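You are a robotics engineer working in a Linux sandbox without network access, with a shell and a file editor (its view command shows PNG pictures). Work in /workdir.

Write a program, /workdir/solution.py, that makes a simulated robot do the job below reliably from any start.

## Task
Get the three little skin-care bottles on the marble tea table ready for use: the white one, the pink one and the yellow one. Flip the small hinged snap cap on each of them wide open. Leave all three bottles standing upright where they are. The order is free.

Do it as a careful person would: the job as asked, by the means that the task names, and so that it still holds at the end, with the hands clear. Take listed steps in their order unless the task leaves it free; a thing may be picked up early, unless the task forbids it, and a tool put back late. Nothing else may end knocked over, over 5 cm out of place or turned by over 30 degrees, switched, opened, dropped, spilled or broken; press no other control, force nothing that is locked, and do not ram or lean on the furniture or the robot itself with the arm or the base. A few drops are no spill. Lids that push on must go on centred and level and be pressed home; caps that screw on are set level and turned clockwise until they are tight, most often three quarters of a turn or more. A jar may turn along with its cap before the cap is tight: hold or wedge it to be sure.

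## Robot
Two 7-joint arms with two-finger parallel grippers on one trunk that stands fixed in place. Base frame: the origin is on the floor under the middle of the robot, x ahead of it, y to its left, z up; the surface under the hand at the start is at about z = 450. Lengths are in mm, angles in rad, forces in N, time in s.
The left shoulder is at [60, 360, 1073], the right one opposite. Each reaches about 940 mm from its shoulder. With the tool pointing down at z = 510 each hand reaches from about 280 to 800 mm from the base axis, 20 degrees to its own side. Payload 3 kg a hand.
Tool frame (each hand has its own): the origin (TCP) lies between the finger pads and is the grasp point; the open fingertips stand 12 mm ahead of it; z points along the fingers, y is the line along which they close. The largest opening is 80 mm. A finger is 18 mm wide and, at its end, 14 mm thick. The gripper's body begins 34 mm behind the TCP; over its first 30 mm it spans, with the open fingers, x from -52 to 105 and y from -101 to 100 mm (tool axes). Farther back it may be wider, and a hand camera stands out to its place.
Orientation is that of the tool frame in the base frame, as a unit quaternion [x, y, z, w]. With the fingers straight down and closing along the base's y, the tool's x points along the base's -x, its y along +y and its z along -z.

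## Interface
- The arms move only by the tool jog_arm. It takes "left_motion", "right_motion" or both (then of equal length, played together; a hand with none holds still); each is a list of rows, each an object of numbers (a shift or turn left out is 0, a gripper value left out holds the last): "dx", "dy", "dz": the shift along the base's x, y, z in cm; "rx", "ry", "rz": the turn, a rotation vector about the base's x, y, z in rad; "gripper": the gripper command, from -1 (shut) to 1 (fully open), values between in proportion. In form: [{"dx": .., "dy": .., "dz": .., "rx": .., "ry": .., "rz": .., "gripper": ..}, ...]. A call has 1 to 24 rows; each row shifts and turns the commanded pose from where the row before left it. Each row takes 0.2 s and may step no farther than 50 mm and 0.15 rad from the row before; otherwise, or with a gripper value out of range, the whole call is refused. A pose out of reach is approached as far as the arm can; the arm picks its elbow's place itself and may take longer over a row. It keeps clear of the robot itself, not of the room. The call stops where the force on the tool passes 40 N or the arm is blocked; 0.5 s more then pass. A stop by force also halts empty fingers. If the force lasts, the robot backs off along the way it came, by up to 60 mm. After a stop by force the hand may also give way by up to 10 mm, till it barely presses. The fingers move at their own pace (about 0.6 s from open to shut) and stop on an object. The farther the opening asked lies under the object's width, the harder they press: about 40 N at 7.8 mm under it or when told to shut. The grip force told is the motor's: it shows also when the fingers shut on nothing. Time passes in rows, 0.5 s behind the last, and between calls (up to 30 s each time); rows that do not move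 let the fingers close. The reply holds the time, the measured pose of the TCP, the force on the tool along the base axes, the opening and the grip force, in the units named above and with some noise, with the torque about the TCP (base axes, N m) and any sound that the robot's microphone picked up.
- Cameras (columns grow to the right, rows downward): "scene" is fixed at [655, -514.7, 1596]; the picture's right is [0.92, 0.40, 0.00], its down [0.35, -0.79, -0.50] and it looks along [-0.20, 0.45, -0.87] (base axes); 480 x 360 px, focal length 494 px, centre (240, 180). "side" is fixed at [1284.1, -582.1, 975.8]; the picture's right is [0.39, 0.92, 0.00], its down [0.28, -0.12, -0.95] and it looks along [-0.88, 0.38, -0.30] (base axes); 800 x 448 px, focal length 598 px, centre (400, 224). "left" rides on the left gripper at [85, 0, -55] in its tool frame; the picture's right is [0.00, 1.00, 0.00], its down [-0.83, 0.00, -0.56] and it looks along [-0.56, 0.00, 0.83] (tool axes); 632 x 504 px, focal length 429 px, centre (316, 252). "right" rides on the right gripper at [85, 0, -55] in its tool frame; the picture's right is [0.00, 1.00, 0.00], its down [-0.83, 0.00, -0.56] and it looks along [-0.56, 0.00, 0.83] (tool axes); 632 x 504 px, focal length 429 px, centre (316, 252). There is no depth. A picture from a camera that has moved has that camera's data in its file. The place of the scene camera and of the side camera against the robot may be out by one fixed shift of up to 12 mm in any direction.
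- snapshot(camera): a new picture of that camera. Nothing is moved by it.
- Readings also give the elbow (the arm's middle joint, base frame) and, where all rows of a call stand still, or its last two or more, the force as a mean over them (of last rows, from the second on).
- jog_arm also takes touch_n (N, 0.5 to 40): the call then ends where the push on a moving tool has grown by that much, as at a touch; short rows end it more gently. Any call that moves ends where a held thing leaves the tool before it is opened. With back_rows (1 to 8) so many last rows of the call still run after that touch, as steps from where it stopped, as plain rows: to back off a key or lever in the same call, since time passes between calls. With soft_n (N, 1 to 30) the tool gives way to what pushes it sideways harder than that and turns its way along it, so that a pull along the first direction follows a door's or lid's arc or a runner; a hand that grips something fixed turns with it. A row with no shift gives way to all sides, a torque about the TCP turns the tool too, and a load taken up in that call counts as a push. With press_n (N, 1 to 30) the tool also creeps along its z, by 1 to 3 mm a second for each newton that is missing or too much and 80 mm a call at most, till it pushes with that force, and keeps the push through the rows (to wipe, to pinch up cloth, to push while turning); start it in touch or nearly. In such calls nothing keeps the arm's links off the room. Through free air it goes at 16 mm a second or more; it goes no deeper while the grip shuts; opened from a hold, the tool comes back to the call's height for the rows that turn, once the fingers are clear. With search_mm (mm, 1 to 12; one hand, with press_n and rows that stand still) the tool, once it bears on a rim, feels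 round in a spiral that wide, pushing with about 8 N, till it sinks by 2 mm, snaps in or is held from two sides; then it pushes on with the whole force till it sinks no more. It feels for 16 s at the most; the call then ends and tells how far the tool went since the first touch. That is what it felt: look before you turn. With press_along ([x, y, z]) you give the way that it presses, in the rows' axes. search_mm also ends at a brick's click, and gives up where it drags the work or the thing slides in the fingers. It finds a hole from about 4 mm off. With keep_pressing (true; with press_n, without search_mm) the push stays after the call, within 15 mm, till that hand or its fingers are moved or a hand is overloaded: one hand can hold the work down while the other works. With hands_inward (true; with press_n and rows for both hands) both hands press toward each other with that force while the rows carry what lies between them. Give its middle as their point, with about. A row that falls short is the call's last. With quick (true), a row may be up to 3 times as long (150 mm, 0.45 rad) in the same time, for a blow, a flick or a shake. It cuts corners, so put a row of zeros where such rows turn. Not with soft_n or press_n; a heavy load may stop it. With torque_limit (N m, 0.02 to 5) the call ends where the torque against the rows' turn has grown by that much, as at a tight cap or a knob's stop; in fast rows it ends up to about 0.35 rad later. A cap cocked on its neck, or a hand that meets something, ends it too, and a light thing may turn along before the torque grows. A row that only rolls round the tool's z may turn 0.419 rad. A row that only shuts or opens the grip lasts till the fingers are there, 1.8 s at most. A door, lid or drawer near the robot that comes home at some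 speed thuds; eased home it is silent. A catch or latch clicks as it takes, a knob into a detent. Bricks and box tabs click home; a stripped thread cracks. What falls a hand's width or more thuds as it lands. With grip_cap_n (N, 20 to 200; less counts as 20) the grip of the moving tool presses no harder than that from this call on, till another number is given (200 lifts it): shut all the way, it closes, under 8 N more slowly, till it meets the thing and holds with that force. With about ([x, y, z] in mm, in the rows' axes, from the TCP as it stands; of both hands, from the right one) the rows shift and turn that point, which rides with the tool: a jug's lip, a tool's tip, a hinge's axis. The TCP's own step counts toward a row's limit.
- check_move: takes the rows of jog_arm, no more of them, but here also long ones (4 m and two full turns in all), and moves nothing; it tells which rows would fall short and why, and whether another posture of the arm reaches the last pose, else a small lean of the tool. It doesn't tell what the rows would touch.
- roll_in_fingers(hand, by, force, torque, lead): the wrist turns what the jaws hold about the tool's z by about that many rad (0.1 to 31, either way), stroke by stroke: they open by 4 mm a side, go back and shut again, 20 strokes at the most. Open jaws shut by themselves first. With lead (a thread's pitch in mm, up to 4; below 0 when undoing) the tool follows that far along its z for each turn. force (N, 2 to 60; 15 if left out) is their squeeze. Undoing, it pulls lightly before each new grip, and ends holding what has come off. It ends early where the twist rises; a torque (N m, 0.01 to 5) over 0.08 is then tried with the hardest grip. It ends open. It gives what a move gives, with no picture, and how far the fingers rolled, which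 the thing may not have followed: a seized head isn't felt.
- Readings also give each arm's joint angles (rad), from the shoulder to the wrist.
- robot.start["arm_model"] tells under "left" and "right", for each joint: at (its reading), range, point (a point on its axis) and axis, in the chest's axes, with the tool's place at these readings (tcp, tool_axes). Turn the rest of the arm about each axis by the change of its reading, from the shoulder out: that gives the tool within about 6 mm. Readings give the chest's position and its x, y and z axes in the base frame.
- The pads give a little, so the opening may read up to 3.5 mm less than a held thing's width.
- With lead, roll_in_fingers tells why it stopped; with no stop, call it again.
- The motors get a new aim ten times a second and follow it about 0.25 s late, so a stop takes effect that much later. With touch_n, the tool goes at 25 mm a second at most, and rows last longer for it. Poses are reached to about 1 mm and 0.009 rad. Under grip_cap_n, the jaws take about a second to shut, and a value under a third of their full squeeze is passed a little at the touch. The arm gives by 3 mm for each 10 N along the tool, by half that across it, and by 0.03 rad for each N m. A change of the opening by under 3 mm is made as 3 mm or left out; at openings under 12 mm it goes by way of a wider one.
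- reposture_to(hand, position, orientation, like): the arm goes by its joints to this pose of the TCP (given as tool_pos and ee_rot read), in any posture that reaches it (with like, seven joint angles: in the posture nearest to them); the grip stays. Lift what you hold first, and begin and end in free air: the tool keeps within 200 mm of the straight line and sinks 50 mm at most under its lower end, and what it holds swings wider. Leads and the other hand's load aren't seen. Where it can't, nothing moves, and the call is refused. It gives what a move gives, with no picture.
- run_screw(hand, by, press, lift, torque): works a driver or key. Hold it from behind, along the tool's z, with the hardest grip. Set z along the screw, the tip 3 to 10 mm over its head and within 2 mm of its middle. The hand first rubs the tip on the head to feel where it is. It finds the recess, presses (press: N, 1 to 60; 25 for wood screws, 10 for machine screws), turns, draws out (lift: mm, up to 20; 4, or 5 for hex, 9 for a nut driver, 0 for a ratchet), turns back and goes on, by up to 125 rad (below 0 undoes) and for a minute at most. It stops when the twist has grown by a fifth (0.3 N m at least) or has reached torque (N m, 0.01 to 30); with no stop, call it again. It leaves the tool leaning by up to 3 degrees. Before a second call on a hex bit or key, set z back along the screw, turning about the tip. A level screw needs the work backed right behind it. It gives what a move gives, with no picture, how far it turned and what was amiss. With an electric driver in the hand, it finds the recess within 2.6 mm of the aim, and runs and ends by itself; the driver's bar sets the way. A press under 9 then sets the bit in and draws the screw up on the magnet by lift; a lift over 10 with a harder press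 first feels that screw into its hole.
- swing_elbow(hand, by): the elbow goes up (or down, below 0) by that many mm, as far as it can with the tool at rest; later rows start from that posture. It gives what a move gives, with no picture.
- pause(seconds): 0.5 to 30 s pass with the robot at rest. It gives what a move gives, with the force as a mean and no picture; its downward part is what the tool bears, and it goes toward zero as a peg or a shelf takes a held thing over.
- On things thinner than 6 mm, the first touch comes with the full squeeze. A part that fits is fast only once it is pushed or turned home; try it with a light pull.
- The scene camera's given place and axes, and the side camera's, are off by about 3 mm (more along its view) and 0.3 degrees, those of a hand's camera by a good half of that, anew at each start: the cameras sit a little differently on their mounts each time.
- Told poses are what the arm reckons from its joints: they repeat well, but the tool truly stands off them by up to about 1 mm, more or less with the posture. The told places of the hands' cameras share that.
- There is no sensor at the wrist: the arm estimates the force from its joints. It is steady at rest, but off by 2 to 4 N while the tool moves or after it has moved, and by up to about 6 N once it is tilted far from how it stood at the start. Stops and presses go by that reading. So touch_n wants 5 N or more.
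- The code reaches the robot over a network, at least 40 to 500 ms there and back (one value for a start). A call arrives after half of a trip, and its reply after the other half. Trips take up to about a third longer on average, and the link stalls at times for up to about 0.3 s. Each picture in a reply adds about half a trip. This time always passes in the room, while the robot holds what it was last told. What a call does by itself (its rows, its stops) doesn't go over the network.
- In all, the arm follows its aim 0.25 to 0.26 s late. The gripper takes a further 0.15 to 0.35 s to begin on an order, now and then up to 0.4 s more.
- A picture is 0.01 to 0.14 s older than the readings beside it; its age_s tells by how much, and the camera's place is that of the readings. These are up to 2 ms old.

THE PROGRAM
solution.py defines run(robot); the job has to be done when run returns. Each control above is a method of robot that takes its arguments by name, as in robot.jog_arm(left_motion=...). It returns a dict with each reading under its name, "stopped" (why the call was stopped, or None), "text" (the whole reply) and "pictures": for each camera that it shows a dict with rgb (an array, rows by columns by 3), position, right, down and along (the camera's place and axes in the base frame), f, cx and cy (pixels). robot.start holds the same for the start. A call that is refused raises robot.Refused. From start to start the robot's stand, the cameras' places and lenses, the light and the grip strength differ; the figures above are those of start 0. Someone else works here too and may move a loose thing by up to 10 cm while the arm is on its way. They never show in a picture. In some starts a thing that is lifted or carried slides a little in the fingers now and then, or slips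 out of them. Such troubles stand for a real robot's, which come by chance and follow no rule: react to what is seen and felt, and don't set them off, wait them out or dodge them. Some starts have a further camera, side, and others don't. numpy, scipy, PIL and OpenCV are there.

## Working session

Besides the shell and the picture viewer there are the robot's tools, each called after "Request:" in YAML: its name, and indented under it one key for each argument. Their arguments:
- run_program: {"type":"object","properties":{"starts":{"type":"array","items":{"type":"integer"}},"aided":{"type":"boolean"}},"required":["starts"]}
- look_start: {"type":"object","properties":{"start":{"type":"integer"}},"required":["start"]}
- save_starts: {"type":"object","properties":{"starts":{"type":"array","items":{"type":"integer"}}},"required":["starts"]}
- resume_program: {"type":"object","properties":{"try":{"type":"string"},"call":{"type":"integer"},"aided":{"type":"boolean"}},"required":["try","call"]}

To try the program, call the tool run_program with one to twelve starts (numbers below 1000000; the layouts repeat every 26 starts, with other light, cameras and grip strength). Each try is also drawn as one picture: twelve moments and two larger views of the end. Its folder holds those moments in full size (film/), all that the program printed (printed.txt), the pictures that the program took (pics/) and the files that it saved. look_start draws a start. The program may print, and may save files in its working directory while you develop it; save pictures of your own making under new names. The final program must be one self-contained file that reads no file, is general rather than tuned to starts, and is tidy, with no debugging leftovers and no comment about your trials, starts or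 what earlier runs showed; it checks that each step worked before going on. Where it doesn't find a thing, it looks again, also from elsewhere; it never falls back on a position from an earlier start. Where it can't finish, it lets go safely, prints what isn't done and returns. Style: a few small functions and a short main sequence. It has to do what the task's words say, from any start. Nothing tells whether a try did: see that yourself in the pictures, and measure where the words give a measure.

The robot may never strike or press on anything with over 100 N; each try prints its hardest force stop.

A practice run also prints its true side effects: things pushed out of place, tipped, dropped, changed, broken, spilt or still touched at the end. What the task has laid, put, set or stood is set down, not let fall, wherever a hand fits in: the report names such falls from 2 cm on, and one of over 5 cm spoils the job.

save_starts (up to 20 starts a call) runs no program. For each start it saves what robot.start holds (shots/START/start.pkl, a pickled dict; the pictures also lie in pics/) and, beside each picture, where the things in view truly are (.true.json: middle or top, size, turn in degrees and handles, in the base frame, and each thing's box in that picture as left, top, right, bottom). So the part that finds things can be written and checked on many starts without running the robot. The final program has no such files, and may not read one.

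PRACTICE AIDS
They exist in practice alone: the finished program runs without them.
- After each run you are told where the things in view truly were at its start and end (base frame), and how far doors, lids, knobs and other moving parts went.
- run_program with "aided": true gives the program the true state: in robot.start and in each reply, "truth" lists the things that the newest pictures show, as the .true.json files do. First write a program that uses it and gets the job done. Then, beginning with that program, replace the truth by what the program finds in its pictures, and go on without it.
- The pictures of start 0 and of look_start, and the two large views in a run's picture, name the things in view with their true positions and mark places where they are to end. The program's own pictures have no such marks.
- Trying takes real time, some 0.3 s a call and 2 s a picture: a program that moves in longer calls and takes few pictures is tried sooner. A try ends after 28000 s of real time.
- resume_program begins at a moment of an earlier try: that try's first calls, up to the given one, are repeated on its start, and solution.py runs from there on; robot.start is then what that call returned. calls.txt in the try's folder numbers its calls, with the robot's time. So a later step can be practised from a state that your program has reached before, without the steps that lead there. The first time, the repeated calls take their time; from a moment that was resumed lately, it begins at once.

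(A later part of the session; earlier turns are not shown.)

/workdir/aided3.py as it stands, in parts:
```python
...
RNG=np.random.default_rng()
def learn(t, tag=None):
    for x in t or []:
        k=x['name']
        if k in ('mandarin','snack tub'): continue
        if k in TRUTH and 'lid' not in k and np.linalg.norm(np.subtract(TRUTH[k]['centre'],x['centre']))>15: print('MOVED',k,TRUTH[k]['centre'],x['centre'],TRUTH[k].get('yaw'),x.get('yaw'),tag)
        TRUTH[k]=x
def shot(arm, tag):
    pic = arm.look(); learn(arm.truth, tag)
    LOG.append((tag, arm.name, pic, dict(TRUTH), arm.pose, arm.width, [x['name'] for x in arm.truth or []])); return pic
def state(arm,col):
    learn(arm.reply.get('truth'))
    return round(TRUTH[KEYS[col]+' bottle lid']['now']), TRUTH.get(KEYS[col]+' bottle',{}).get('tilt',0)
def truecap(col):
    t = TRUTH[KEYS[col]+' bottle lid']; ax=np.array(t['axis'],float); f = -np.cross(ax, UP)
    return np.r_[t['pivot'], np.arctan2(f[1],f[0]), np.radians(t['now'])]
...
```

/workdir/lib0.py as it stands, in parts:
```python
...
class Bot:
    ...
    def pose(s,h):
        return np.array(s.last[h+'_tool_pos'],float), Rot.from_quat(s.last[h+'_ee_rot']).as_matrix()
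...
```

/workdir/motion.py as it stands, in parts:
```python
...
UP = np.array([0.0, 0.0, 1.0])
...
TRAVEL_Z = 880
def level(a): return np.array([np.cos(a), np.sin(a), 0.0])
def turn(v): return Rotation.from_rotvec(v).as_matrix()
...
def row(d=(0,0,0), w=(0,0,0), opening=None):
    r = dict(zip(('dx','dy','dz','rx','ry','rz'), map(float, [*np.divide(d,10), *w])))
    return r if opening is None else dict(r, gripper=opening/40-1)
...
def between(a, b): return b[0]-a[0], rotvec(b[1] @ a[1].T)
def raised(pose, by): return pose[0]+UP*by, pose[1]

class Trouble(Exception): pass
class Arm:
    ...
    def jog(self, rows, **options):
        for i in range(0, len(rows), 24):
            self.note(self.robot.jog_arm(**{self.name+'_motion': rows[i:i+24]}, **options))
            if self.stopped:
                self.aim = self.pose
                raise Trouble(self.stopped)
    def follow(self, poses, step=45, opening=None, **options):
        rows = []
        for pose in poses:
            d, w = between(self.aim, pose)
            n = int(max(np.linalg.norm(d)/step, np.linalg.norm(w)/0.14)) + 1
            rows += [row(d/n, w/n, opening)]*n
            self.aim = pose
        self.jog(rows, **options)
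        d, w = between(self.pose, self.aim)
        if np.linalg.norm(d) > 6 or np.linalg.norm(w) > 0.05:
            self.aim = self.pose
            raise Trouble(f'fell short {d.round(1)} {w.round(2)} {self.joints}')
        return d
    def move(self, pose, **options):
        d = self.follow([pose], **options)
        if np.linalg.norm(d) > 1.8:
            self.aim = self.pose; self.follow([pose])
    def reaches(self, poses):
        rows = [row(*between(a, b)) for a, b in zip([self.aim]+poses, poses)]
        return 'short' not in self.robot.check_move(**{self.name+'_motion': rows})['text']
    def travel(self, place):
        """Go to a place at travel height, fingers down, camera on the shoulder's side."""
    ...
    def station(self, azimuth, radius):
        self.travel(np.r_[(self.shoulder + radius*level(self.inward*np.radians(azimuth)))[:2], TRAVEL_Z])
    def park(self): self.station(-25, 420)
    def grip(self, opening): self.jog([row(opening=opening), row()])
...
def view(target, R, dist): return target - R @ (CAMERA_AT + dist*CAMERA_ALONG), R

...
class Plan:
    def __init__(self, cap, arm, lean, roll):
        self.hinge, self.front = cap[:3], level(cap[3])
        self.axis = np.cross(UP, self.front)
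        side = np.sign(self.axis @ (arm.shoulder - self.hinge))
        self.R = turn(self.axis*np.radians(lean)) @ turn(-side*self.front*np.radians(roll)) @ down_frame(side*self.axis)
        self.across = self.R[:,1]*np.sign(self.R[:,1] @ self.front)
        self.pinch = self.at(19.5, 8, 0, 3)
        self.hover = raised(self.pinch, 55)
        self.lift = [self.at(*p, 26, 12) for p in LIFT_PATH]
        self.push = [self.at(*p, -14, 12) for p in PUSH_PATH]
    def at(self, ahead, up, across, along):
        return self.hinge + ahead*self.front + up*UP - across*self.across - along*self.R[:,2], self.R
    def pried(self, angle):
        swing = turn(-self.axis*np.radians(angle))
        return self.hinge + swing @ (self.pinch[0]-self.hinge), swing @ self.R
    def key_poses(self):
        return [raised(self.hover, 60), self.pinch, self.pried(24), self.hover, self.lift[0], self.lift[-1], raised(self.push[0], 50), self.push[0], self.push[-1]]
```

Request:
run_program:
  starts: [1,5]
  aided: true

```text
start 1: the program ran to its end; ended at 239 s after 168 calls; force stops 0; side effects: none; picture: runs/012_start1/film.png
truly, at the start (base frame, mm): hand gel bottle lid middle [715.0, -89.0, 593.0], turned to -0.0 degrees (shut 0.0, open 150.0); face lotion bottle lid middle [429.0, 20.0, 593.0], turned to -0.0 degrees (shut 0.0, open 150.0); baby oil bottle lid middle [449.0, 220.0, 583.0], turned to -0.0 degrees (shut 0.0, open 150.0); remote control middle [641.0, -243.0, 565.0], turned 145.0 degrees; snack tub middle [680.0, -270.0, 530.0], turned 145.0 degrees; baby oil bottle middle [450.0, 220.0, 514.0], turned -90.0 degrees; hand gel bottle middle [715.0, -90.0, 519.0], turned 145.0 degrees; fruit bowl middle [395.0, -280.0, 509.0],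 turned 145.0 degrees; snack tub middle [665.0, -485.0, 618.0], turned 145.0 degrees; mandarin middle [415.0, -240.0, 477.0], turned -80.0 degrees; mandarin middle [421.0, -316.0, 477.0], turned -130.0 degrees; face lotion bottle middle [430.0, 20.0, 519.0], turned -90.0 degrees; food tub lid middle [665.0, -485.0, 542.0], turned 145.0 degrees; mandarin middle [353.0, -285.0, 477.0], turned -180.0 degrees
truly, at the end (base frame, mm): hand gel bottle lid middle [696.0, -118.0, 593.0], turned to 150.0 degrees (shut 0.0, open 150.0); face lotion bottle lid middle [463.0, 20.0, 594.0], turned to 146.1 degrees (shut 0.0, open 150.0); baby oil bottle lid middle [482.0, 220.0, 583.0], turned to 149.8 degrees (shut 0.0, open 150.0); snack tub middle [665.0, -485.0, 618.0], turned 145.0 degrees; water flask cap middle [790.0, -600.0, 730.0], turned 145.0 degrees; food tub lid middle [665.0, -485.0, 542.0], turned 145.0 degrees
truly, parts that move: hand gel bottle lid turns from 0 (shut) to 150 (open) degrees: -0 at the start, -0 to 150 on the way, 150 at the end; face lotion bottle lid turns from 0 (shut) to 150 (open) degrees: -0 at the start, -0 to 146.1 on the way, 146.1 at the end; baby oil bottle lid turns from 0 (shut) to 150 (open) degrees: -0 at the start, -0 to 149.8 on the way, 149.8 at the end
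yellow r l14 r0 err[0.  0.6 0.2] w35.2 G27 N15 dz-0.1 [10/2 -0.5] [18/2 -0.6] [26/2 -1.1] open31/0 L 31/0 67/0 =68 P 68/0 89/0 137/0 150/0 END 150/0
pink r l14 r0 err[-0.5  0.1  1.5] w35.2 G27 N15 dz-0.3 [0/2 -1.2] [5/1 -1.4] [14/1 -1.0] open24/0 L 24/0 62/0 =62 P 62/0 88/0 133/0 146/0 END 146/0
white r l14 r15 err[-1.3 -0.3 -0.1] w35.2 G27 N16 dz0.2 [8/0 -0.6] [15/0 -0.8] [23/0 -1.2] open23/0 L 24/0 68/0 =68 P 68/0 92/0 141/0 150/0 END 150/0

start 5: the program ran to its end; ended at 219 s after 145 calls; force stops 0; side effects: none; picture: runs/012_start5/film.png
truly, at the start (base frame, mm): hand gel bottle lid middle [715.0, -140.0, 593.0], turned to -0.0 degrees (shut 0.0, open 150.0); face lotion bottle lid middle [429.0, -30.0, 593.0], turned to -0.0 degrees (shut 0.0, open 150.0); baby oil bottle lid middle [449.0, 170.0, 583.0], turned to -0.0 degrees (shut 0.0, open 150.0); remote control middle [641.0, -293.0, 565.0], turned 145.0 degrees; hand gel bottle middle [715.0, -140.0, 519.0], turned 145.0 degrees; snack tub middle [680.0, -320.0, 530.0], turned 145.0 degrees; baby oil bottle middle [450.0, 170.0, 514.0], turned -90.0 degrees; snack tub middle [665.0, -535.0, 618.0], turned 145.0 degrees; face lotion bottle middle [430.0, -30.0, 519.0], turned -90.0 degrees; mandarin middle [415.0, -290.0, 477.0], turned -80.0 degrees; fruit bowl middle [395.0, -330.0, 509.0], turned 145.0 degrees; food tub lid middle [665.0, -535.0, 542.0], turned 145.0 degrees; mandarin middle [421.0, -366.0, 477.0], turned -130.0 degrees; wipes pack middle [900.0, 350.0, 487.0], turned 180.0 degrees; kitchen roll middle [970.0, 50.0, 580.0], turned 180.0 degrees; food tub middle [665.0, -535.0, 497.0], turned 145.0 degrees
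truly, at the end (base frame, mm): hand gel bottle lid middle [697.0, -165.0, 593.0], turned to 150.0 degrees (shut 0.0, open 150.0); face lotion bottle lid middle [464.0, -30.0, 594.0], turned to 147.4 degrees (shut 0.0, open 150.0); baby oil bottle lid middle [454.0, 171.0, 583.0], turned to -0.0 degrees (shut 0.0, open 150.0); snack tub middle [665.0, -535.0, 618.0], turned 145.0 degrees; water flask cap middle [790.0, -650.0, 730.0], turned 145.0 degrees; food tub lid middle [665.0, -535.0, 542.0], turned 145.0 degrees; fruit bowl middle [395.0, -330.0, 509.0], turned 145.0 degrees; mandarin middle [421.0, -366.0, 477.0], turned -130.0 degrees; remote control middle [641.0, -293.0, 565.0], turned 145.0 degrees
truly, parts that move: hand gel bottle lid turns from 0 (shut) to 150 (open) degrees: -0 at the start, -0 to 150 on the way, 150 at the end; face lotion bottle lid turns from 0 (shut) to 150 (open) degrees: -0 at the start, -0 to 147.4 on the way, 147.4 at the end; baby oil bottle lid turns from 0 (shut) to 150 (open) degrees: -0 at the start, -0 to -0 on the way, -0 at the end
yellow r l14 r0 err[ 1.7 -0.6  1.4] w35.0 G32 N18 dz0.3 [0/2 -13.0] open0/0 END 0/0
pink l l14 r0 err[0.1 0.6 1.5] w35.0 G32 N18 dz-0.3 [5/1 -0.4] [12/1 -0.9] [20/2 -0.8] open33/0 L 33/0 65/0 =65 P 65/0 89/0 133/0 147/0 END 147/0
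white r l14 r15 err[ 0.9  2.5 -0. ] w35.0 G32 N18 dz0.1 [1/0 -4.5] [9/0 -4.7] [16/0 -4.9] open16/0 L 17/0 64/0 =64 P 64/0 85/0 136/0 150/0 END 150/0
```

```bash
cd /workdir && cat > v.py <<'E'
import sys,pickle,numpy as np
from PIL import Image,ImageDraw
def mont(ims,W,out='/tmp/a.png'):
    w=max(i.shape[1] for _,i in ims);h=max(i.shape[0] for _,i in ims)
    im=Image.new('RGB',(w*W,h*((len(ims)+W-1)//W)))
    for i,(t,p) in enumerate(ims):
        p=Image.fromarray(np.ascontiguousarray(p).astype(np.uint8)); ImageDraw.Draw(p).text((4,4),t,fill=(0,255,0)); im.paste(p,(w*(i%W),h*(i//W)))
    im.save(out)
if __name__=='__main__':
    crop=eval(sys.argv[1]); W=int(sys.argv[2]); ims=[]
    for spec in sys.argv[3:]:
        run,tag=spec.split(':')
        for e in pickle.load(open(f'runs/{run}/log.pkl','rb')):
            if tag in e[0]: ims.append((run+' '+e[0],np.asarray(e[2]['rgb'])[crop]))
    mont(ims,W)
E
python3 v.py "np.s_[230:,130:500]" 4 "012_start5:yellow held" "012_start5:white held0" "012_start5:white held1" "012_start5:pink held" "012_start1:pink held"
```

```text
(no output)
```

View /tmp/a.png

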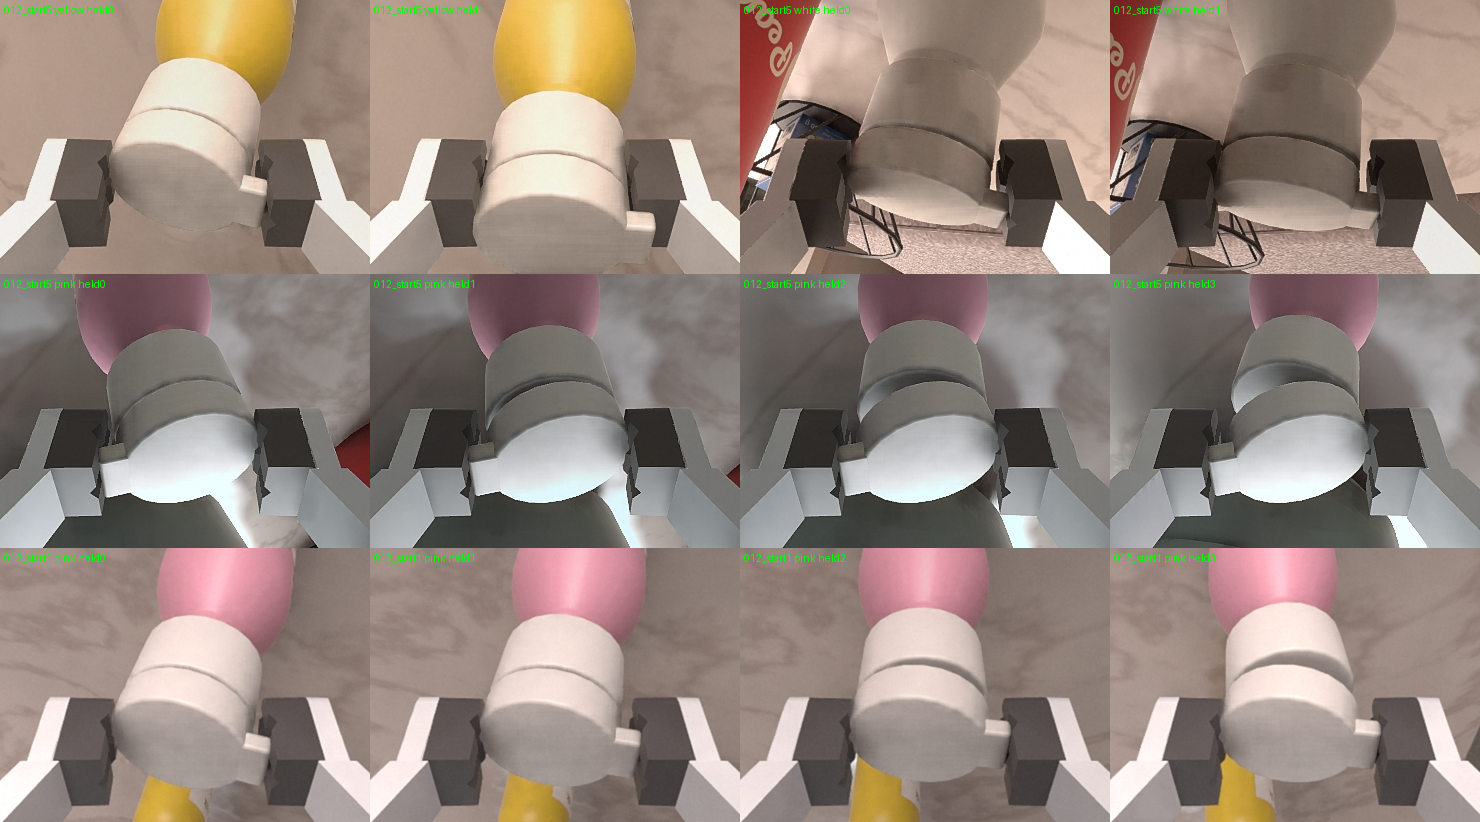

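```bash
cd /workdir && sed -n '1,/^def do/p' aided3.py | head -n -1 > truthlib.py && sed -i 's/self.pinch = self.at(19.5, 8, 0, 3)/self.pinch = self.at(19.5, 8, 0, 2.5)/' motion.py && cat > aided4.py <<'E'
def do(arm, col, trials):
    cap=truecap(col); centre=cap[:3]+16.5*level(cap[3])+10*UP
    arm.travel(np.r_[centre[:2], TRAVEL_Z-40]); R=arm.aim[1]
    for k,a in enumerate((0.6,-0.6)):
        arm.move(view(centre+np.r_[RNG.normal(size=2)*8,0], turn(UP*a)@R, 210),opening=80); shot(arm,col+' inspect%d'%k)
    for lean,roll in ((18,0),(18,15),(18,25),(14,25),(8,25),(2,25)):
        cap=truecap(col); out=cap[:3]-arm.shoulder; out[2]=0; out*=8/np.linalg.norm(out)
        if arm.reaches(Plan(cap+np.r_[out,0,0],arm,lean,roll).key_poses()): break
    plan=lambda: Plan(truecap(col),arm,lean,roll)
    msg='%s %s l%d r%d'%(col,arm.name[0],lean,roll)
    press = lambda n: dict(press_n=float(n), press_along=[0,0,-1])
    P=plan(); arm.move(raised(P.hover,50),opening=80); shot(arm,col+' high shut')
    try:
      for i,N in enumerate(trials):
        P=plan(); arm.move(P.hover,opening=80); shot(arm,col+' hover shut'); P=plan()
        arm.move(P.pinch,step=12,opening=60); arm.grip(0); G=arm.squeeze
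        if i==0: msg+=' G%.0f'%G
        hinge=P.R.T@(P.hinge-P.pinch[0]); hz=lambda:(arm.pose[0]+arm.pose[1]@hinge)[2]
        arm.jog([row()]*8,keep_pressing=True,**press(N)); z1=hz(); done=0; seq=[]
        for k in range(5):
            arm.jog([row(w=-P.axis*np.radians(1))]*3,about=list(arm.pose[1]@hinge),keep_pressing=True,**press(N)); done+=3
            lid,tilt=state(arm,col); seq.append((lid,tilt,round(hz()-z1,1),round(arm.reply[arm.name+'_contact_force'][2])))
            if tilt>5 or hz()-z1<-5 or lid>3: break
        shot(arm,col+' held%d'%k)
        NOTES.append((col,N,seq))
        msg+=' | N%d %s%d t%d s%.0f'%(N,'POP' if lid>3 else 'foot' if tilt>5 else 'pad',done,max(s[1] for s in seq),z1-hz())
        if tilt>3 and lid<=3:
            arm.jog([row(w=P.axis*np.radians(1))]*(done-2),about=list(arm.pose[1]@hinge),keep_pressing=True,**press(N)); msg+=' b%d'%state(arm,col)[1]
        arm.jog([row()]*6,**press(3)); arm.grip(60); arm.aim=arm.pose
        arm.move(raised(arm.aim,40)); P=plan()
        if state(arm,col)[0]>0:
            Q=Plan(truecap(col),arm,0,roll); pose=Q.at(19,14,0,12)
            arm.move(raised(pose,30),opening=0); arm.move(pose,step=4); arm.jog([row()]*10,**press(28)); arm.aim=arm.pose; arm.move(raised(pose,40))
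            if state(arm,col)[0]>0: msg+=' NOTSHUT'; break
    except Trouble as e: msg+=' TROUBLE %s'%e; arm.grip(80); arm.aim=arm.pose
    print(msg)
def run(robot):
    learn(robot.start['truth'])
    arms=[Arm(robot,'right'),Arm(robot,'left')]
    try:
        for a in arms: a.park()
        for st in ((45,400),(10,540)): arms[0].station(*st); shot(arms[0],'survey')
        for col in ('yellow','white'):
            do(arms[0],col,(28,23,19,15,12,9))
    finally:
        pickle.dump(LOG,open('log.pkl','wb')); pickle.dump(NOTES,open('notes.pkl','wb'))
E
cat motion.py truthlib.py aided4.py > solution.py
```

```text
(no output)
```

Request:
run_program:
  starts: [5,6,7,8]
  aided: true

```text
start 5: the program ran to its end; ended at 98 s after 66 calls; force stops 0; side effects: none; picture: runs/013_start5/film.png
truly, at the start (base frame, mm): hand gel bottle lid middle [715.0, -140.0, 593.0], turned to -0.0 degrees (shut 0.0, open 150.0); face lotion bottle lid middle [429.0, -30.0, 593.0], turned to -0.0 degrees (shut 0.0, open 150.0); baby oil bottle lid middle [449.0, 170.0, 583.0], turned to -0.0 degrees (shut 0.0, open 150.0); remote control middle [641.0, -293.0, 565.0], turned 145.0 degrees; hand gel bottle middle [715.0, -140.0, 519.0], turned 145.0 degrees; snack tub middle [680.0, -320.0, 530.0], turned 145.0 degrees; baby oil bottle middle [450.0, 170.0, 514.0], turned -90.0 degrees; snack tub middle [665.0, -535.0, 618.0], turned 145.0 degrees; face lotion bottle middle [430.0, -30.0, 519.0], turned -90.0 degrees; mandarin middle [415.0, -290.0, 477.0], turned -80.0 degrees; fruit bowl middle [395.0, -330.0, 509.0], turned 145.0 degrees; food tub lid middle [665.0, -535.0, 542.0], turned 145.0 degrees; mandarin middle [421.0, -366.0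, 477.0], turned -130.0 degrees; wipes pack middle [900.0, 350.0, 487.0], turned 180.0 degrees; kitchen roll middle [970.0, 50.0, 580.0], turned 180.0 degrees; food tub middle [665.0, -535.0, 497.0], turned 145.0 degrees
truly, at the end (base frame, mm): hand gel bottle lid middle [713.0, -143.0, 593.0], turned to -0.0 degrees (shut 0.0, open 150.0); face lotion bottle lid middle [429.0, -30.0, 593.0], turned to -0.0 degrees (shut 0.0, open 150.0); baby oil bottle lid middle [446.0, 170.0, 583.0], turned to -0.0 degrees (shut 0.0, open 150.0); hand gel bottle middle [712.0, -143.0, 519.0], turned 144.0 degrees; remote control middle [641.0, -293.0, 565.0], turned 145.0 degrees; snack tub middle [680.0, -320.0, 530.0], turned 145.0 degrees; face lotion bottle middle [430.0, -30.0, 519.0], turned -90.0 degrees; kitchen roll middle [970.0, 50.0, 580.0], turned 180.0 degrees; mandarin middle [415.0, -290.0, 477.0], turned -80.0 degrees; fruit bowl middle [395.0, -330.0, 509.0], turned 145.0 degrees; snack tub middle [665.0, -535.0, 618.0], turned 145.0 degrees; wire bowl middle [910.0, -450.0, 496.0], turned 145.0 degrees; mandarin middle [421.0, -366.0, 477.0], turned -130.0 degrees; mints box middle [910.0, -450.0, 489.0], turned -160.0 degrees; food tub lid middle [665.0, -535.0, 542.0], turned 145.0 degrees; food tub middle [665.0, -535.0, 497.0], turned 145.0 degrees
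truly, parts that move: hand gel bottle lid turns from 0 (shut) to 150 (open) degrees: -0 at the start, -0 to 10.6 on the way, -0 at the end; face lotion bottle lid turns from 0 (shut) to 150 (open) degrees: -0 at the start, -0 to -0 on the way, -0 at the end; baby oil bottle lid turns from 0 (shut) to 150 (open) degrees: -0 at the start, -0 to 9.2 on the way, -0 at the end
yellow r l18 r0 G32 | N28 POP9 t3 s0 TROUBLE fell short [ 2.4  3.1 13.7] [ 0. -0.  0.] [ 0.831  1.105  0.108  1.573 -0.204  0.482 -0.499]
white r l18 r15 G32 | N28 POP12 t2 s4 TROUBLE fell short [ 3.5  2.6 13.9] [ 0. -0.  0.] [ 0.648  1.164 -0.318  1.552  0.15   0.346  1.016]

start 6: the program ran to its end; ended at 102 s after 58 calls; force stops 0; side effects: none; picture: runs/013_start6/film.png
truly, at the start (base frame, mm): hand gel bottle lid middle [715.0, -189.0, 593.0], turned to -0.0 degrees (shut 0.0, open 150.0); face lotion bottle lid middle [429.0, -80.0, 593.0], turned to -0.0 degrees (shut 0.0, open 150.0); baby oil bottle lid middle [449.0, 120.0, 583.0], turned to -0.0 degrees (shut 0.0, open 150.0); baby oil bottle middle [450.0, 120.0, 514.0], turned -90.0 degrees; remote control middle [641.0, -343.0, 565.0], turned 145.0 degrees; face lotion bottle middle [430.0, -80.0, 519.0], turned -90.0 degrees; fruit bowl middle [395.0, -380.0, 509.0], turned 145.0 degrees; mandarin middle [415.0, -340.0, 477.0], turned -80.0 degrees; snack tub middle [680.0, -370.0, 530.0], turned 145.0 degrees; hand gel bottle middle [715.0, -190.0, 519.0], turned 145.0 degrees; mandarin middle [421.0, -416.0, 477.0], turned -130.0 degrees; mandarin middle [353.0, -385.0, 477.0], turned -180.0 degrees; snack tub middle [665.0, -585.0, 618.0], turned 145.0 degrees
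truly, at the end (base frame, mm): hand gel bottle lid middle [716.0, -189.0, 593.0], turned to -0.0 degrees (shut 0.0, open 150.0); face lotion bottle lid middle [429.0, -80.0, 593.0], turned to -0.0 degrees (shut 0.0, open 150.0); baby oil bottle lid middle [449.0, 120.0, 583.0], turned to -0.0 degrees (shut 0.0, open 150.0); hand gel bottle middle [716.0, -189.0, 519.0], turned 145.0 degrees; remote control middle [641.0, -343.0, 565.0], turned 145.0 degrees; snack tub middle [680.0, -370.0, 530.0], turned 145.0 degrees; kitchen roll middle [970.0, 0.0, 580.0], turned -180.0 degrees; face lotion bottle middle [430.0, -80.0, 519.0], turned -90.0 degrees; mandarin middle [415.0, -340.0, 477.0], turned -80.0 degrees; fruit bowl middle [395.0, -380.0, 509.0], turned 145.0 degrees; wire bowl middle [910.0, -500.0, 496.0], turned 145.0 degrees; mints box middle [910.0, -500.0, 489.0], turned -160.0 degrees; snack tub middle [665.0, -585.0, 618.0], turned 145.0 degrees; mandarin middle [421.0, -416.0, 477.0], turned -130.0 degrees; food tub middle [665.0, -585.0, 497.0], turned 145.0 degrees; baby oil bottle middle [449.0, 120.0, 514.0], turned -91.0 degrees
truly, parts that move: hand gel bottle lid turns from 0 (shut) to 150 (open) degrees: -0 at the start, -0 to 6.1 on the way, -0 at the end; face lotion bottle lid turns from 0 (shut) to 150 (open) degrees: -0 at the start, -0 to -0 on the way, -0 at the end; baby oil bottle lid turns from 0 (shut) to 150 (open) degrees: -0 at the start, -0 to 9.1 on the way, -0 at the end
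yellow r l18 r0 G43 | N28 POP9 t3 s0 TROUBLE fell short [ 2.6  4.1 13.5] [ 0.01 -0.   -0.  ] [ 0.756  1.028  0.119  1.754 -0.284  0.379 -0.482]
white r l18 r0 G42 | N28 POP6 t2 s0 TROUBLE fell short [ 4.3  2.  14.8] [ 0.   -0.01  0.  ] [ 0.415  1.14  -0.175  1.471  0.295  0.562  0.712]

start 7: the program ran to its end; ended at 151 s after 103 calls; force stops 0; side effects: none; picture: runs/013_start7/film.png
truly, at the start (base frame, mm): hand gel bottle lid middle [715.0, -89.0, 593.0], turned to -0.0 degrees (shut 0.0, open 150.0); face lotion bottle lid middle [429.0, 20.0, 593.0], turned to -0.0 degrees (shut 0.0, open 150.0); baby oil bottle lid middle [449.0, 220.0, 583.0], turned to -0.0 degrees (shut 0.0, open 150.0); remote control middle [641.0, -243.0, 565.0], turned 145.0 degrees; snack tub middle [680.0, -270.0, 530.0], turned 145.0 degrees; hand gel bottle middle [715.0, -90.0, 519.0], turned 145.0 degrees; baby oil bottle middle [450.0, 220.0, 514.0], turned -90.0 degrees; snack tub middle [665.0, -485.0, 618.0], turned 145.0 degrees; food tub lid middle [665.0, -485.0, 542.0], turned 145.0 degrees; mandarin middle [415.0, -240.0, 477.0], turned -80.0 degrees; fruit bowl middle [395.0, -280.0, 509.0], turned 145.0 degrees; mandarin middle [421.0, -316.0, 477.0], turned -130.0 degrees; face lotion bottle middle [430.0, 20.0, 519.0], turned -90.0 degrees; food tub middle [665.0, -485.0, 497.0], turned 145.0 degrees; wire bowl middle [910.0, -400.0, 496.0], turned 145.0 degrees; wipes pack middle [900.0, 400.0, 487.0], turned 180.0 degrees
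truly, at the end (base frame, mm): hand gel bottle lid middle [719.0, -84.0, 593.0], turned to -0.0 degrees (shut 0.0, open 150.0); face lotion bottle lid middle [429.0, 20.0, 593.0], turned to -0.0 degrees (shut 0.0, open 150.0); baby oil bottle lid middle [448.0, 220.0, 583.0], turned to -0.0 degrees (shut 0.0, open 150.0); hand gel bottle middle [718.0, -84.0, 519.0], turned 143.0 degrees; remote control middle [641.0, -243.0, 565.0], turned 145.0 degrees; snack tub middle [680.0, -270.0, 530.0], turned 145.0 degrees; kitchen roll middle [970.0, 100.0, 580.0], turned -180.0 degrees; face lotion bottle middle [430.0, 20.0, 519.0], turned -90.0 degrees; mandarin middle [415.0, -240.0, 477.0], turned -80.0 degrees; fruit bowl middle [395.0, -280.0, 509.0], turned 145.0 degrees; wire bowl middle [910.0, -400.0, 496.0], turned 145.0 degrees; mints box middle [910.0, -400.0, 489.0], turned -160.0 degrees; snack tub middle [665.0, -485.0, 618.0], turned 145.0 degrees; mandarin middle [421.0, -316.0, 477.0], turned -130.0 degrees; food tub lid middle [665.0, -485.0, 542.0], turned 145.0 degrees; baby oil bottle middle [449.0, 220.0, 514.0], turned -90.0 degrees
truly, parts that move: hand gel bottle lid turns from 0 (shut) to 150 (open) degrees: -0 at the start, -0 to 6.6 on the way, -0 at the end; face lotion bottle lid turns from 0 (shut) to 150 (open) degrees: -0 at the start, -0 to -0 on the way, -0 at the end; baby oil bottle lid turns from 0 (shut) to 150 (open) degrees: -0 at the start, -0 to 9.6 on the way, -0 at the end
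yellow r l18 r0 G41 | N28 POP9 t3 s1 TROUBLE fell short [ 2.5  3.  14.3] [ 0.   -0.01  0.  ] [ 0.859  1.21   0.145  1.346 -0.234  0.609 -0.454]
white r l18 r25 G41 | N28 pad12 t1 s6 | N23 pad12 t1 s6 | N19 pad9 t1 s5 | N15 POP9 t1 s2 TROUBLE fell short [ 3.6  4.2 15.3] [ 0.01 -0.01  0.  ] [ 0.852  1.281 -0.475  1.433  0.063  0.377  1.311]

start 8: the program ran to its end; ended at 103 s after 69 calls; force stops 2, the hardest at 40 N; side effects: table lotion lid is still touched; picture: runs/013_start8/film.png
truly, at the start (base frame, mm): hand gel bottle lid middle [715.0, -140.0, 593.0], turned to -0.0 degrees (shut 0.0, open 150.0); face lotion bottle lid middle [429.0, -30.0, 593.0], turned to -0.0 degrees (shut 0.0, open 150.0); baby oil bottle lid middle [449.0, 170.0, 583.0], turned to -0.0 degrees (shut 0.0, open 150.0); remote control middle [641.0, -293.0, 565.0], turned 145.0 degrees; snack tub middle [680.0, -320.0, 530.0], turned 145.0 degrees; snack tub middle [665.0, -535.0, 618.0], turned 145.0 degrees; food tub lid middle [665.0, -535.0, 542.0], turned 145.0 degrees; hand gel bottle middle [715.0, -140.0, 519.0], turned 145.0 degrees; fruit bowl middle [395.0, -330.0, 509.0], turned 145.0 degrees; mandarin middle [415.0, -290.0, 477.0], turned -80.0 degrees; mandarin middle [421.0, -366.0, 477.0], turned -130.0 degrees; food tub middle [665.0, -535.0, 497.0], turned 145.0 degrees; mandarin middle [353.0, -335.0, 477.0], turned 180.0 degrees; baby oil bottle middle [450.0, 170.0, 514.0], turned -90.0 degrees; face lotion bottle middle [430.0, -30.0, 519.0], turned -90.0 degrees; water flask middle [790.0, -650.0, 597.0], turned 145.0 degrees
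truly, at the end (base frame, mm): hand gel bottle lid middle [698.0, -164.0, 595.0], turned to -0.0 degrees (shut 0.0, open 150.0); face lotion bottle lid middle [429.0, -30.0, 593.0], turned to -0.0 degrees (shut 0.0, open 150.0); baby oil bottle lid middle [448.0, 170.0, 583.0], turned to 0.0 degrees (shut 0.0, open 150.0); hand gel bottle middle [707.0, -152.0, 522.0], turned 145.0 degrees; remote control middle [641.0, -293.0, 565.0], turned 145.0 degrees; snack tub middle [680.0, -320.0, 530.0], turned 145.0 degrees; kitchen roll middle [970.0, 50.0, 580.0], turned 180.0 degrees; face lotion bottle middle [430.0, -30.0, 519.0], turned -90.0 degrees; mandarin middle [415.0, -290.0, 477.0], turned -80.0 degrees; wire bowl middle [910.0, -450.0, 496.0], turned 145.0 degrees; mints box middle [910.0, -450.0, 489.0], turned -160.0 degrees; fruit bowl middle [395.0, -330.0, 509.0], turned 145.0 degrees; mandarin middle [421.0, -366.0, 477.0], turned -130.0 degrees; snack tub middle [665.0, -535.0, 618.0], turned 145.0 degrees; food tub lid middle [665.0, -535.0, 542.0], turned 145.0 degrees; baby oil bottle middle [449.0, 170.0, 514.0], turned -90.0 degrees
truly, parts that move: hand gel bottle lid turns from 0 (shut) to 150 (open) degrees: -0 at the start, -0 to 10 on the way, -0 at the end; face lotion bottle lid turns from 0 (shut) to 150 (open) degrees: -0 at the start, -0 to -0 on the way, -0 at the end; baby oil bottle lid turns from 0 (shut) to 150 (open) degrees: -0 at the start, -0 to 13 on the way, 0 at the end
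yellow r l18 r0 G36 | N28 POP12 t3 s2 TROUBLE stopped in row 4 (right hand): the force on the tool passed its limit at 40 N (the readings are from after the stop); the commanded pose is now the measured one
white r l18 r15 G37 | N28 pad9 t2 s6 | N23 POP6 t2 s0 TROUBLE stopped in row 9 (right hand): the force on the tool passed its limit at 40 N (the readings are from after the stop); the commanded pose is now the measured one
```

```bash
cd /workdir && python3 - <<'E'
s=open('motion.py').read()
a=s.index("        self.jog(rows, **options)\n        d, w = between(self.pose"); b=s.index("    def reaches")
s=s[:a]+'''        self.jog(rows, **options)
    def move(self, pose, **options):
        self.follow([pose], **options)
        for _ in range(2):
            d, w = between(self.pose, pose)
            if np.linalg.norm(d) < 1.8 and np.linalg.norm(w) < 0.02: return
            self.aim = self.pose; self.follow([pose])
        d, w = between(self.pose, pose)
        if np.linalg.norm(d) > 4 or np.linalg.norm(w) > 0.05:
            self.aim = self.pose
            raise Trouble(f'fell short {d.round(1)} {w.round(2)} {self.joints}')
'''+s[b:]
open('motion.py','w').write(s)
s=open('aided4.py').read()
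a=s.index("    for lean,roll in"); b=s.index("        arm.move(P.pinch")
s=s[:a]+'''    msg=col; press = lambda n: dict(press_n=float(n), press_along=[0,0,-1])
    try:
      for i,(lean,roll,N) in enumerate(trials):
        plan=lambda: Plan(truecap(col),arm,lean,roll)
        P=plan()
        if not arm.reaches([P.hover,(P.pinch[0]+P.front*4,P.R),P.pried(15)]): msg+=' | %d,%d far'%(lean,roll); continue
        if arm.aim[0][2]>690: arm.move(raised(P.hover,50),opening=80); shot(arm,col+' high shut')
        arm.move(P.hover,opening=80); shot(arm,col+' hover shut'); P=plan()
'''+s[b:]
s=s.replace("if i==0: msg+=' G%.0f'%G","if 'G' not in msg: msg+=' G%.0f'%G").replace("' | N%d %s%d t%d s%.0f'%(N,","' | %d,%d,N%d %s%d t%d s%.0f'%(lean,roll,N,").replace("NOTES.append((col,N,seq))","NOTES.append((col,lean,roll,N,seq))")
s=s.replace("arm.jog([row()]*10,**press(28)); arm.aim","arm.jog([row()]*10,**press(24)); arm.jog([row()]*6,**press(3)); arm.aim").replace("Q=Plan(truecap(col),arm,0,roll); pose=Q.at(19,14,0,12)","Q=Plan(truecap(col),arm,0,0); pose=Q.at(21,17,0,12)")
s=s.replace("""        for col in ('yellow','white'):
            do(arms[0],col,(28,23,19,15,12,9))""","""        do(arms[0],'yellow',((14,0,28),(14,0,22),(10,0,22),(18,20,28),(18,0,19),(18,0,15),(18,0,12),(18,0,9)))
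        do(arms[0],'white',((14,0,28),(14,0,22),(10,0,22),(18,15,28),(18,15,22),(14,0,16),(14,0,12),(14,0,9)))""")
open('aided4.py','w').write(s)
E
cat motion.py truthlib.py aided4.py > solution.py
```

```text
(no output)
```

Request:
run_program:
  starts: [1,5,7,9]
  aided: true

```text
start 1: the program ran to its end; ended at 253 s after 190 calls; force stops 1, the hardest at 40 N; side effects: none; picture: runs/014_start1/film.png
truly, at the start (base frame, mm): hand gel bottle lid middle [715.0, -89.0, 593.0], turned to -0.0 degrees (shut 0.0, open 150.0); face lotion bottle lid middle [429.0, 20.0, 593.0], turned to -0.0 degrees (shut 0.0, open 150.0); baby oil bottle lid middle [449.0, 220.0, 583.0], turned to -0.0 degrees (shut 0.0, open 150.0); remote control middle [641.0, -243.0, 565.0], turned 145.0 degrees; snack tub middle [680.0, -270.0, 530.0], turned 145.0 degrees; baby oil bottle middle [450.0, 220.0, 514.0], turned -90.0 degrees; hand gel bottle middle [715.0, -90.0, 519.0], turned 145.0 degrees; fruit bowl middle [395.0, -280.0, 509.0], turned 145.0 degrees; snack tub middle [665.0, -485.0, 618.0], turned 145.0 degrees; mandarin middle [415.0, -240.0, 477.0], turned -80.0 degrees; mandarin middle [421.0, -316.0, 477.0], turned -130.0 degrees; face lotion bottle middle [430.0, 20.0, 519.0], turned -90.0 degrees; food tub lid middle [665.0, -485.0, 542.0], turned 145.0 degrees; mandarin middle [353.0, -285.0, 477.0], turned -180.0 degrees
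truly, at the end (base frame, mm): hand gel bottle lid middle [717.0, -87.0, 593.0], turned to -0.0 degrees (shut 0.0, open 150.0); face lotion bottle lid middle [429.0, 20.0, 593.0], turned to -0.0 degrees (shut 0.0, open 150.0); baby oil bottle lid middle [432.0, 221.0, 583.0], turned to -0.0 degrees (shut 0.0, open 150.0); hand gel bottle middle [717.0, -87.0, 519.0], turned 143.0 degrees; remote control middle [641.0, -243.0, 565.0], turned 145.0 degrees; snack tub middle [680.0, -270.0, 530.0], turned 145.0 degrees; kitchen roll middle [970.0, 100.0, 580.0], turned -180.0 degrees; face lotion bottle middle [430.0, 20.0, 519.0], turned -90.0 degrees; mandarin middle [415.0, -240.0, 477.0], turned -80.0 degrees; wire bowl middle [910.0, -400.0, 496.0], turned 145.0 degrees; mints box middle [910.0, -400.0, 489.0], turned -160.0 degrees; fruit bowl middle [395.0, -280.0, 509.0], turned 145.0 degrees; snack tub middle [665.0, -485.0, 618.0], turned 145.0 degrees; mandarin middle [421.0, -316.0, 477.0], turned -130.0 degrees; food tub lid middle [665.0, -485.0, 542.0], turned 145.0 degrees; food tub middle [665.0, -485.0, 497.0], turned 145.0 degrees
truly, parts that move: hand gel bottle lid turns from 0 (shut) to 150 (open) degrees: -0 at the start, -0 to 20.2 on the way, -0 at the end; face lotion bottle lid turns from 0 (shut) to 150 (open) degrees: -0 at the start, -0 to -0 on the way, -0 at the end; baby oil bottle lid turns from 0 (shut) to 150 (open) degrees: -0 at the start, -0 to 12.6 on the way, -0 at the end
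yellow G27 | 14,0,N28 pad9 t3 s5 | 14,0,N22 pad9 t3 s5 | 10,0,N22 pad15 t4 s7 | 18,20,N28 pad9 t2 s5 | 18,0,N19 POP12 t3 s1 TROUBLE stopped in row 4 (right hand): the force on the tool passed its limit at 40 N (the readings are from after the stop); the commanded pose is now the measured one
white G27 | 14,0,N28 POP12 t1 s5 | 14,0,N22 POP12 t1 s5 | 10,0,N22 POP12 t2 s4 | 18,15,N28 pad9 t2 s6 | 18,15,N22 pad9 t1 s6 | 14,0 far | 14,0 far | 14,0 far

start 5: the program ran to its end; ended at 446 s after 301 calls; force stops 0; side effects: none; picture: runs/014_start5/film.png
truly, at the start (base frame, mm): hand gel bottle lid middle [715.0, -140.0, 593.0], turned to -0.0 degrees (shut 0.0, open 150.0); face lotion bottle lid middle [429.0, -30.0, 593.0], turned to -0.0 degrees (shut 0.0, open 150.0); baby oil bottle lid middle [449.0, 170.0, 583.0], turned to -0.0 degrees (shut 0.0, open 150.0); remote control middle [641.0, -293.0, 565.0], turned 145.0 degrees; hand gel bottle middle [715.0, -140.0, 519.0], turned 145.0 degrees; snack tub middle [680.0, -320.0, 530.0], turned 145.0 degrees; baby oil bottle middle [450.0, 170.0, 514.0], turned -90.0 degrees; snack tub middle [665.0, -535.0, 618.0], turned 145.0 degrees; face lotion bottle middle [430.0, -30.0, 519.0], turned -90.0 degrees; mandarin middle [415.0, -290.0, 477.0], turned -80.0 degrees; fruit bowl middle [395.0, -330.0, 509.0], turned 145.0 degrees; food tub lid middle [665.0, -535.0, 542.0], turned 145.0 degrees; mandarin middle [421.0, -366.0, 477.0], turned -130.0 degrees; wipes pack middle [900.0, 350.0, 487.0], turned 180.0 degrees; kitchen roll middle [970.0, 50.0, 580.0], turned 180.0 degrees; food tub middle [665.0, -535.0, 497.0], turned 145.0 degrees
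truly, at the end (base frame, mm): hand gel bottle lid middle [718.0, -134.0, 593.0], turned to -0.0 degrees (shut 0.0, open 150.0); face lotion bottle lid middle [429.0, -30.0, 593.0], turned to -0.0 degrees (shut 0.0, open 150.0); baby oil bottle lid middle [448.0, 171.0, 583.0], turned to -0.0 degrees (shut 0.0, open 150.0); hand gel bottle middle [717.0, -135.0, 519.0], turned 142.0 degrees; remote control middle [641.0, -293.0, 565.0], turned 145.0 degrees; snack tub middle [680.0, -320.0, 530.0], turned 145.0 degrees; kitchen roll middle [970.0, 50.0, 580.0], turned 180.0 degrees; face lotion bottle middle [430.0, -30.0, 519.0], turned -90.0 degrees; mandarin middle [415.0, -290.0, 477.0], turned -80.0 degrees; wire bowl middle [910.0, -450.0, 496.0], turned 145.0 degrees; mints box middle [910.0, -450.0, 489.0], turned -160.0 degrees; fruit bowl middle [395.0, -330.0, 509.0], turned 145.0 degrees; snack tub middle [665.0, -535.0, 618.0], turned 145.0 degrees; mandarin middle [421.0, -366.0, 477.0], turned -130.0 degrees; food tub lid middle [665.0, -535.0, 542.0], turned 145.0 degrees; baby oil bottle middle [449.0, 171.0, 514.0], turned -93.0 degrees
truly, parts that move: hand gel bottle lid turns from 0 (shut) to 150 (open) degrees: -0 at the start, -0 to 18.2 on the way, -0 at the end; face lotion bottle lid turns from 0 (shut) to 150 (open) degrees: -0 at the start, -0 to -0 on the way, -0 at the end; baby oil bottle lid turns from 0 (shut) to 150 (open) degrees: -0 at the start, -0 to 24.8 on the way, -0 at the end
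yellow G32 | 14,0,N28 pad9 t3 s5 | 14,0,N22 pad12 t3 s5 | 10,0,N22 POP15 t3 s4 | 18,20,N28 pad12 t3 s5 | 18,0,N19 POP15 t2 s4 | 18,0,N15 POP12 t1 s3 | 18,0,N12 POP9 t1 s1 | 18,0,N9 POP6 t1 s0
white G32 | 14,0,N28 POP12 t2 s4 | 14,0,N22 pad9 t1 s5 | 10,0,N22 POP9 t1 s2 | 18,15,N28 pad9 t1 s6 | 18,15,N22 pad12 t1 s6 | 14,0,N16 POP12 t0 s5 | 14,0,N12 POP6 t1 s1 | 14,0,N9 POP6 t0 s0

start 7: the program ran to its end; ended at 408 s after 285 calls; force stops 1, the hardest at 40 N; side effects: table lotion lid is still touched; picture: runs/014_start7/film.png
truly, at the start (base frame, mm): hand gel bottle lid middle [715.0, -89.0, 593.0], turned to -0.0 degrees (shut 0.0, open 150.0); face lotion bottle lid middle [429.0, 20.0, 593.0], turned to -0.0 degrees (shut 0.0, open 150.0); baby oil bottle lid middle [449.0, 220.0, 583.0], turned to -0.0 degrees (shut 0.0, open 150.0); remote control middle [641.0, -243.0, 565.0], turned 145.0 degrees; snack tub middle [680.0, -270.0, 530.0], turned 145.0 degrees; hand gel bottle middle [715.0, -90.0, 519.0], turned 145.0 degrees; baby oil bottle middle [450.0, 220.0, 514.0], turned -90.0 degrees; snack tub middle [665.0, -485.0, 618.0], turned 145.0 degrees; food tub lid middle [665.0, -485.0, 542.0], turned 145.0 degrees; mandarin middle [415.0, -240.0, 477.0], turned -80.0 degrees; fruit bowl middle [395.0, -280.0, 509.0], turned 145.0 degrees; mandarin middle [421.0, -316.0, 477.0], turned -130.0 degrees; face lotion bottle middle [430.0, 20.0, 519.0], turned -90.0 degrees; food tub middle [665.0, -485.0, 497.0], turned 145.0 degrees; wire bowl middle [910.0, -400.0, 496.0], turned 145.0 degrees; wipes pack middle [900.0, 400.0, 487.0], turned 180.0 degrees
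truly, at the end (base frame, mm): hand gel bottle lid middle [699.0, -109.0, 595.0], turned to -0.0 degrees (shut 0.0, open 150.0); face lotion bottle lid middle [429.0, 20.0, 593.0], turned to -0.0 degrees (shut 0.0, open 150.0); baby oil bottle lid middle [445.0, 220.0, 583.0], turned to -0.0 degrees (shut 0.0, open 150.0); hand gel bottle middle [707.0, -99.0, 522.0], turned 142.0 degrees; remote control middle [641.0, -243.0, 565.0], turned 145.0 degrees; snack tub middle [680.0, -270.0, 530.0], turned 145.0 degrees; kitchen roll middle [970.0, 100.0, 580.0], turned -180.0 degrees; face lotion bottle middle [430.0, 20.0, 519.0], turned -90.0 degrees; wire bowl middle [910.0, -400.0, 496.0], turned 145.0 degrees; mints box middle [910.0, -400.0, 489.0], turned -160.0 degrees; fruit bowl middle [395.0, -280.0, 509.0], turned 145.0 degrees; mandarin middle [421.0, -316.0, 477.0], turned -130.0 degrees; snack tub middle [665.0, -485.0, 618.0], turned 145.0 degrees; food tub lid middle [665.0, -485.0, 542.0], turned 145.0 degrees; baby oil bottle middle [445.0, 220.0, 514.0], turned -91.0 degrees; food tub middle [665.0, -485.0, 497.0], turned 145.0 degrees
truly, parts that move: hand gel bottle lid turns from 0 (shut) to 150 (open) degrees: -0 at the start, -0 to 26.9 on the way, -0 at the end; face lotion bottle lid turns from 0 (shut) to 150 (open) degrees: -0 at the start, -0 to -0 on the way, -0 at the end; baby oil bottle lid turns from 0 (shut) to 150 (open) degrees: -0 at the start, -0 to 15 on the way, -0 at the end
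yellow G42 | 14,0,N28 pad12 t4 s5 b2 | 14,0,N22 pad12 t3 s6 | 10,0,N22 pad12 t4 s5 b1 | 18,20,N28 pad15 t4 s6 b1 | 18,0,N19 POP9 t3 s1 | 18,0,N15 POP9 t2 s1 | 18,0,N12 POP9 t2 s1 | 18,0,N9 POP9 t2 s0
white G41 | 14,0,N28 pad15 t2 s3 | 14,0,N22 pad15 t2 s1 | 10,0,N22 POP9 t1 s3 | 18,15,N28 pad9 t2 s5 | 18,15,N22 pad9 t1 s5 | 14,0,N16 POP9 t0 s3 | 14,0,N12 POP9 t1 s3 TROUBLE stopped in row 5 (right hand): the force on the tool passed its limit at 40 N (the readings are from after the stop); the commanded pose is now the measured one

start 9: the program ran to its end; ended at 245 s after 174 calls; force stops 1, the hardest at 40 N; side effects: none; picture: runs/014_start9/film.png
truly, at the start (base frame, mm): hand gel bottle lid middle [715.0, -190.0, 593.0], turned to -0.0 degrees (shut 0.0, open 150.0); face lotion bottle lid middle [429.0, -80.0, 593.0], turned to -0.0 degrees (shut 0.0, open 150.0); baby oil bottle lid middle [449.0, 120.0, 583.0], turned to -0.0 degrees (shut 0.0, open 150.0); remote control middle [641.0, -343.0, 565.0], turned 145.0 degrees; snack tub middle [680.0, -370.0, 530.0], turned 145.0 degrees; baby oil bottle middle [450.0, 120.0, 514.0], turned -90.0 degrees; snack tub middle [665.0, -585.0, 618.0], turned 145.0 degrees; hand gel bottle middle [715.0, -190.0, 519.0], turned 145.0 degrees; fruit bowl middle [395.0, -380.0, 509.0], turned 145.0 degrees; mandarin middle [415.0, -340.0, 477.0], turned -80.0 degrees; food tub lid middle [665.0, -585.0, 542.0], turned 145.0 degrees; mandarin middle [421.0, -416.0, 477.0], turned -130.0 degrees; face lotion bottle middle [430.0, -80.0, 519.0], turned -90.0 degrees; mandarin middle [353.0, -385.0, 477.0], turned 180.0 degrees; food tub middle [665.0, -585.0, 497.0], turned 145.0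 degrees; water flask cap middle [790.0, -700.0, 730.0], turned 145.0 degrees
truly, at the end (base frame, mm): hand gel bottle lid middle [716.0, -190.0, 593.0], turned to -0.0 degrees (shut 0.0, open 150.0); face lotion bottle lid middle [429.0, -80.0, 593.0], turned to -0.0 degrees (shut 0.0, open 150.0); baby oil bottle lid middle [442.0, 121.0, 583.0], turned to -0.0 degrees (shut 0.0, open 150.0); hand gel bottle middle [716.0, -190.0, 519.0], turned 145.0 degrees; remote control middle [641.0, -343.0, 565.0], turned 145.0 degrees; snack tub middle [680.0, -370.0, 530.0], turned 145.0 degrees; kitchen roll middle [970.0, 0.0, 580.0], turned 180.0 degrees; face lotion bottle middle [430.0, -80.0, 519.0], turned -90.0 degrees; mandarin middle [415.0, -340.0, 477.0], turned -80.0 degrees; wire bowl middle [910.0, -500.0, 496.0], turned 145.0 degrees; mints box middle [910.0, -500.0, 489.0], turned -160.0 degrees; fruit bowl middle [395.0, -380.0, 509.0], turned 145.0 degrees; mandarin middle [421.0, -416.0, 477.0], turned -130.0 degrees; snack tub middle [665.0, -585.0, 618.0], turned 145.0 degrees; food tub middle [665.0, -585.0, 497.0], turned 145.0 degrees; baby oil bottle middle [442.0, 121.0, 514.0], turned -94.0 degrees
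truly, parts that move: hand gel bottle lid turns from 0 (shut) to 150 (open) degrees: -0 at the start, -0 to 19.4 on the way, -0 at the end; face lotion bottle lid turns from 0 (shut) to 150 (open) degrees: -0 at the start, -0 to -0 on the way, -0 at the end; baby oil bottle lid turns from 0 (shut) to 150 (open) degrees: -0 at the start, -0 to 11.9 on the way, -0 at the end
yellow G20 | 14,0,N28 pad9 t4 s14 | 14,0,N22 pad9 t3 s5 | 10,0,N22 POP15 t3 s4 | 18,20,N28 pad9 t2 s6 | 18,0,N19 POP12 t3 s1 | 18,0,N15 POP12 t3 s1 | 18,0,N12 POP12 t2 s1 | 18,0,N9 pad12 t2 s5
white G20 | 14,0,N28 POP12 t1 s0 TROUBLE stopped in row 4 (right hand): the force on the tool passed its limit at 40 N (the readings are from after the stop); the commanded pose is now the measured one
```

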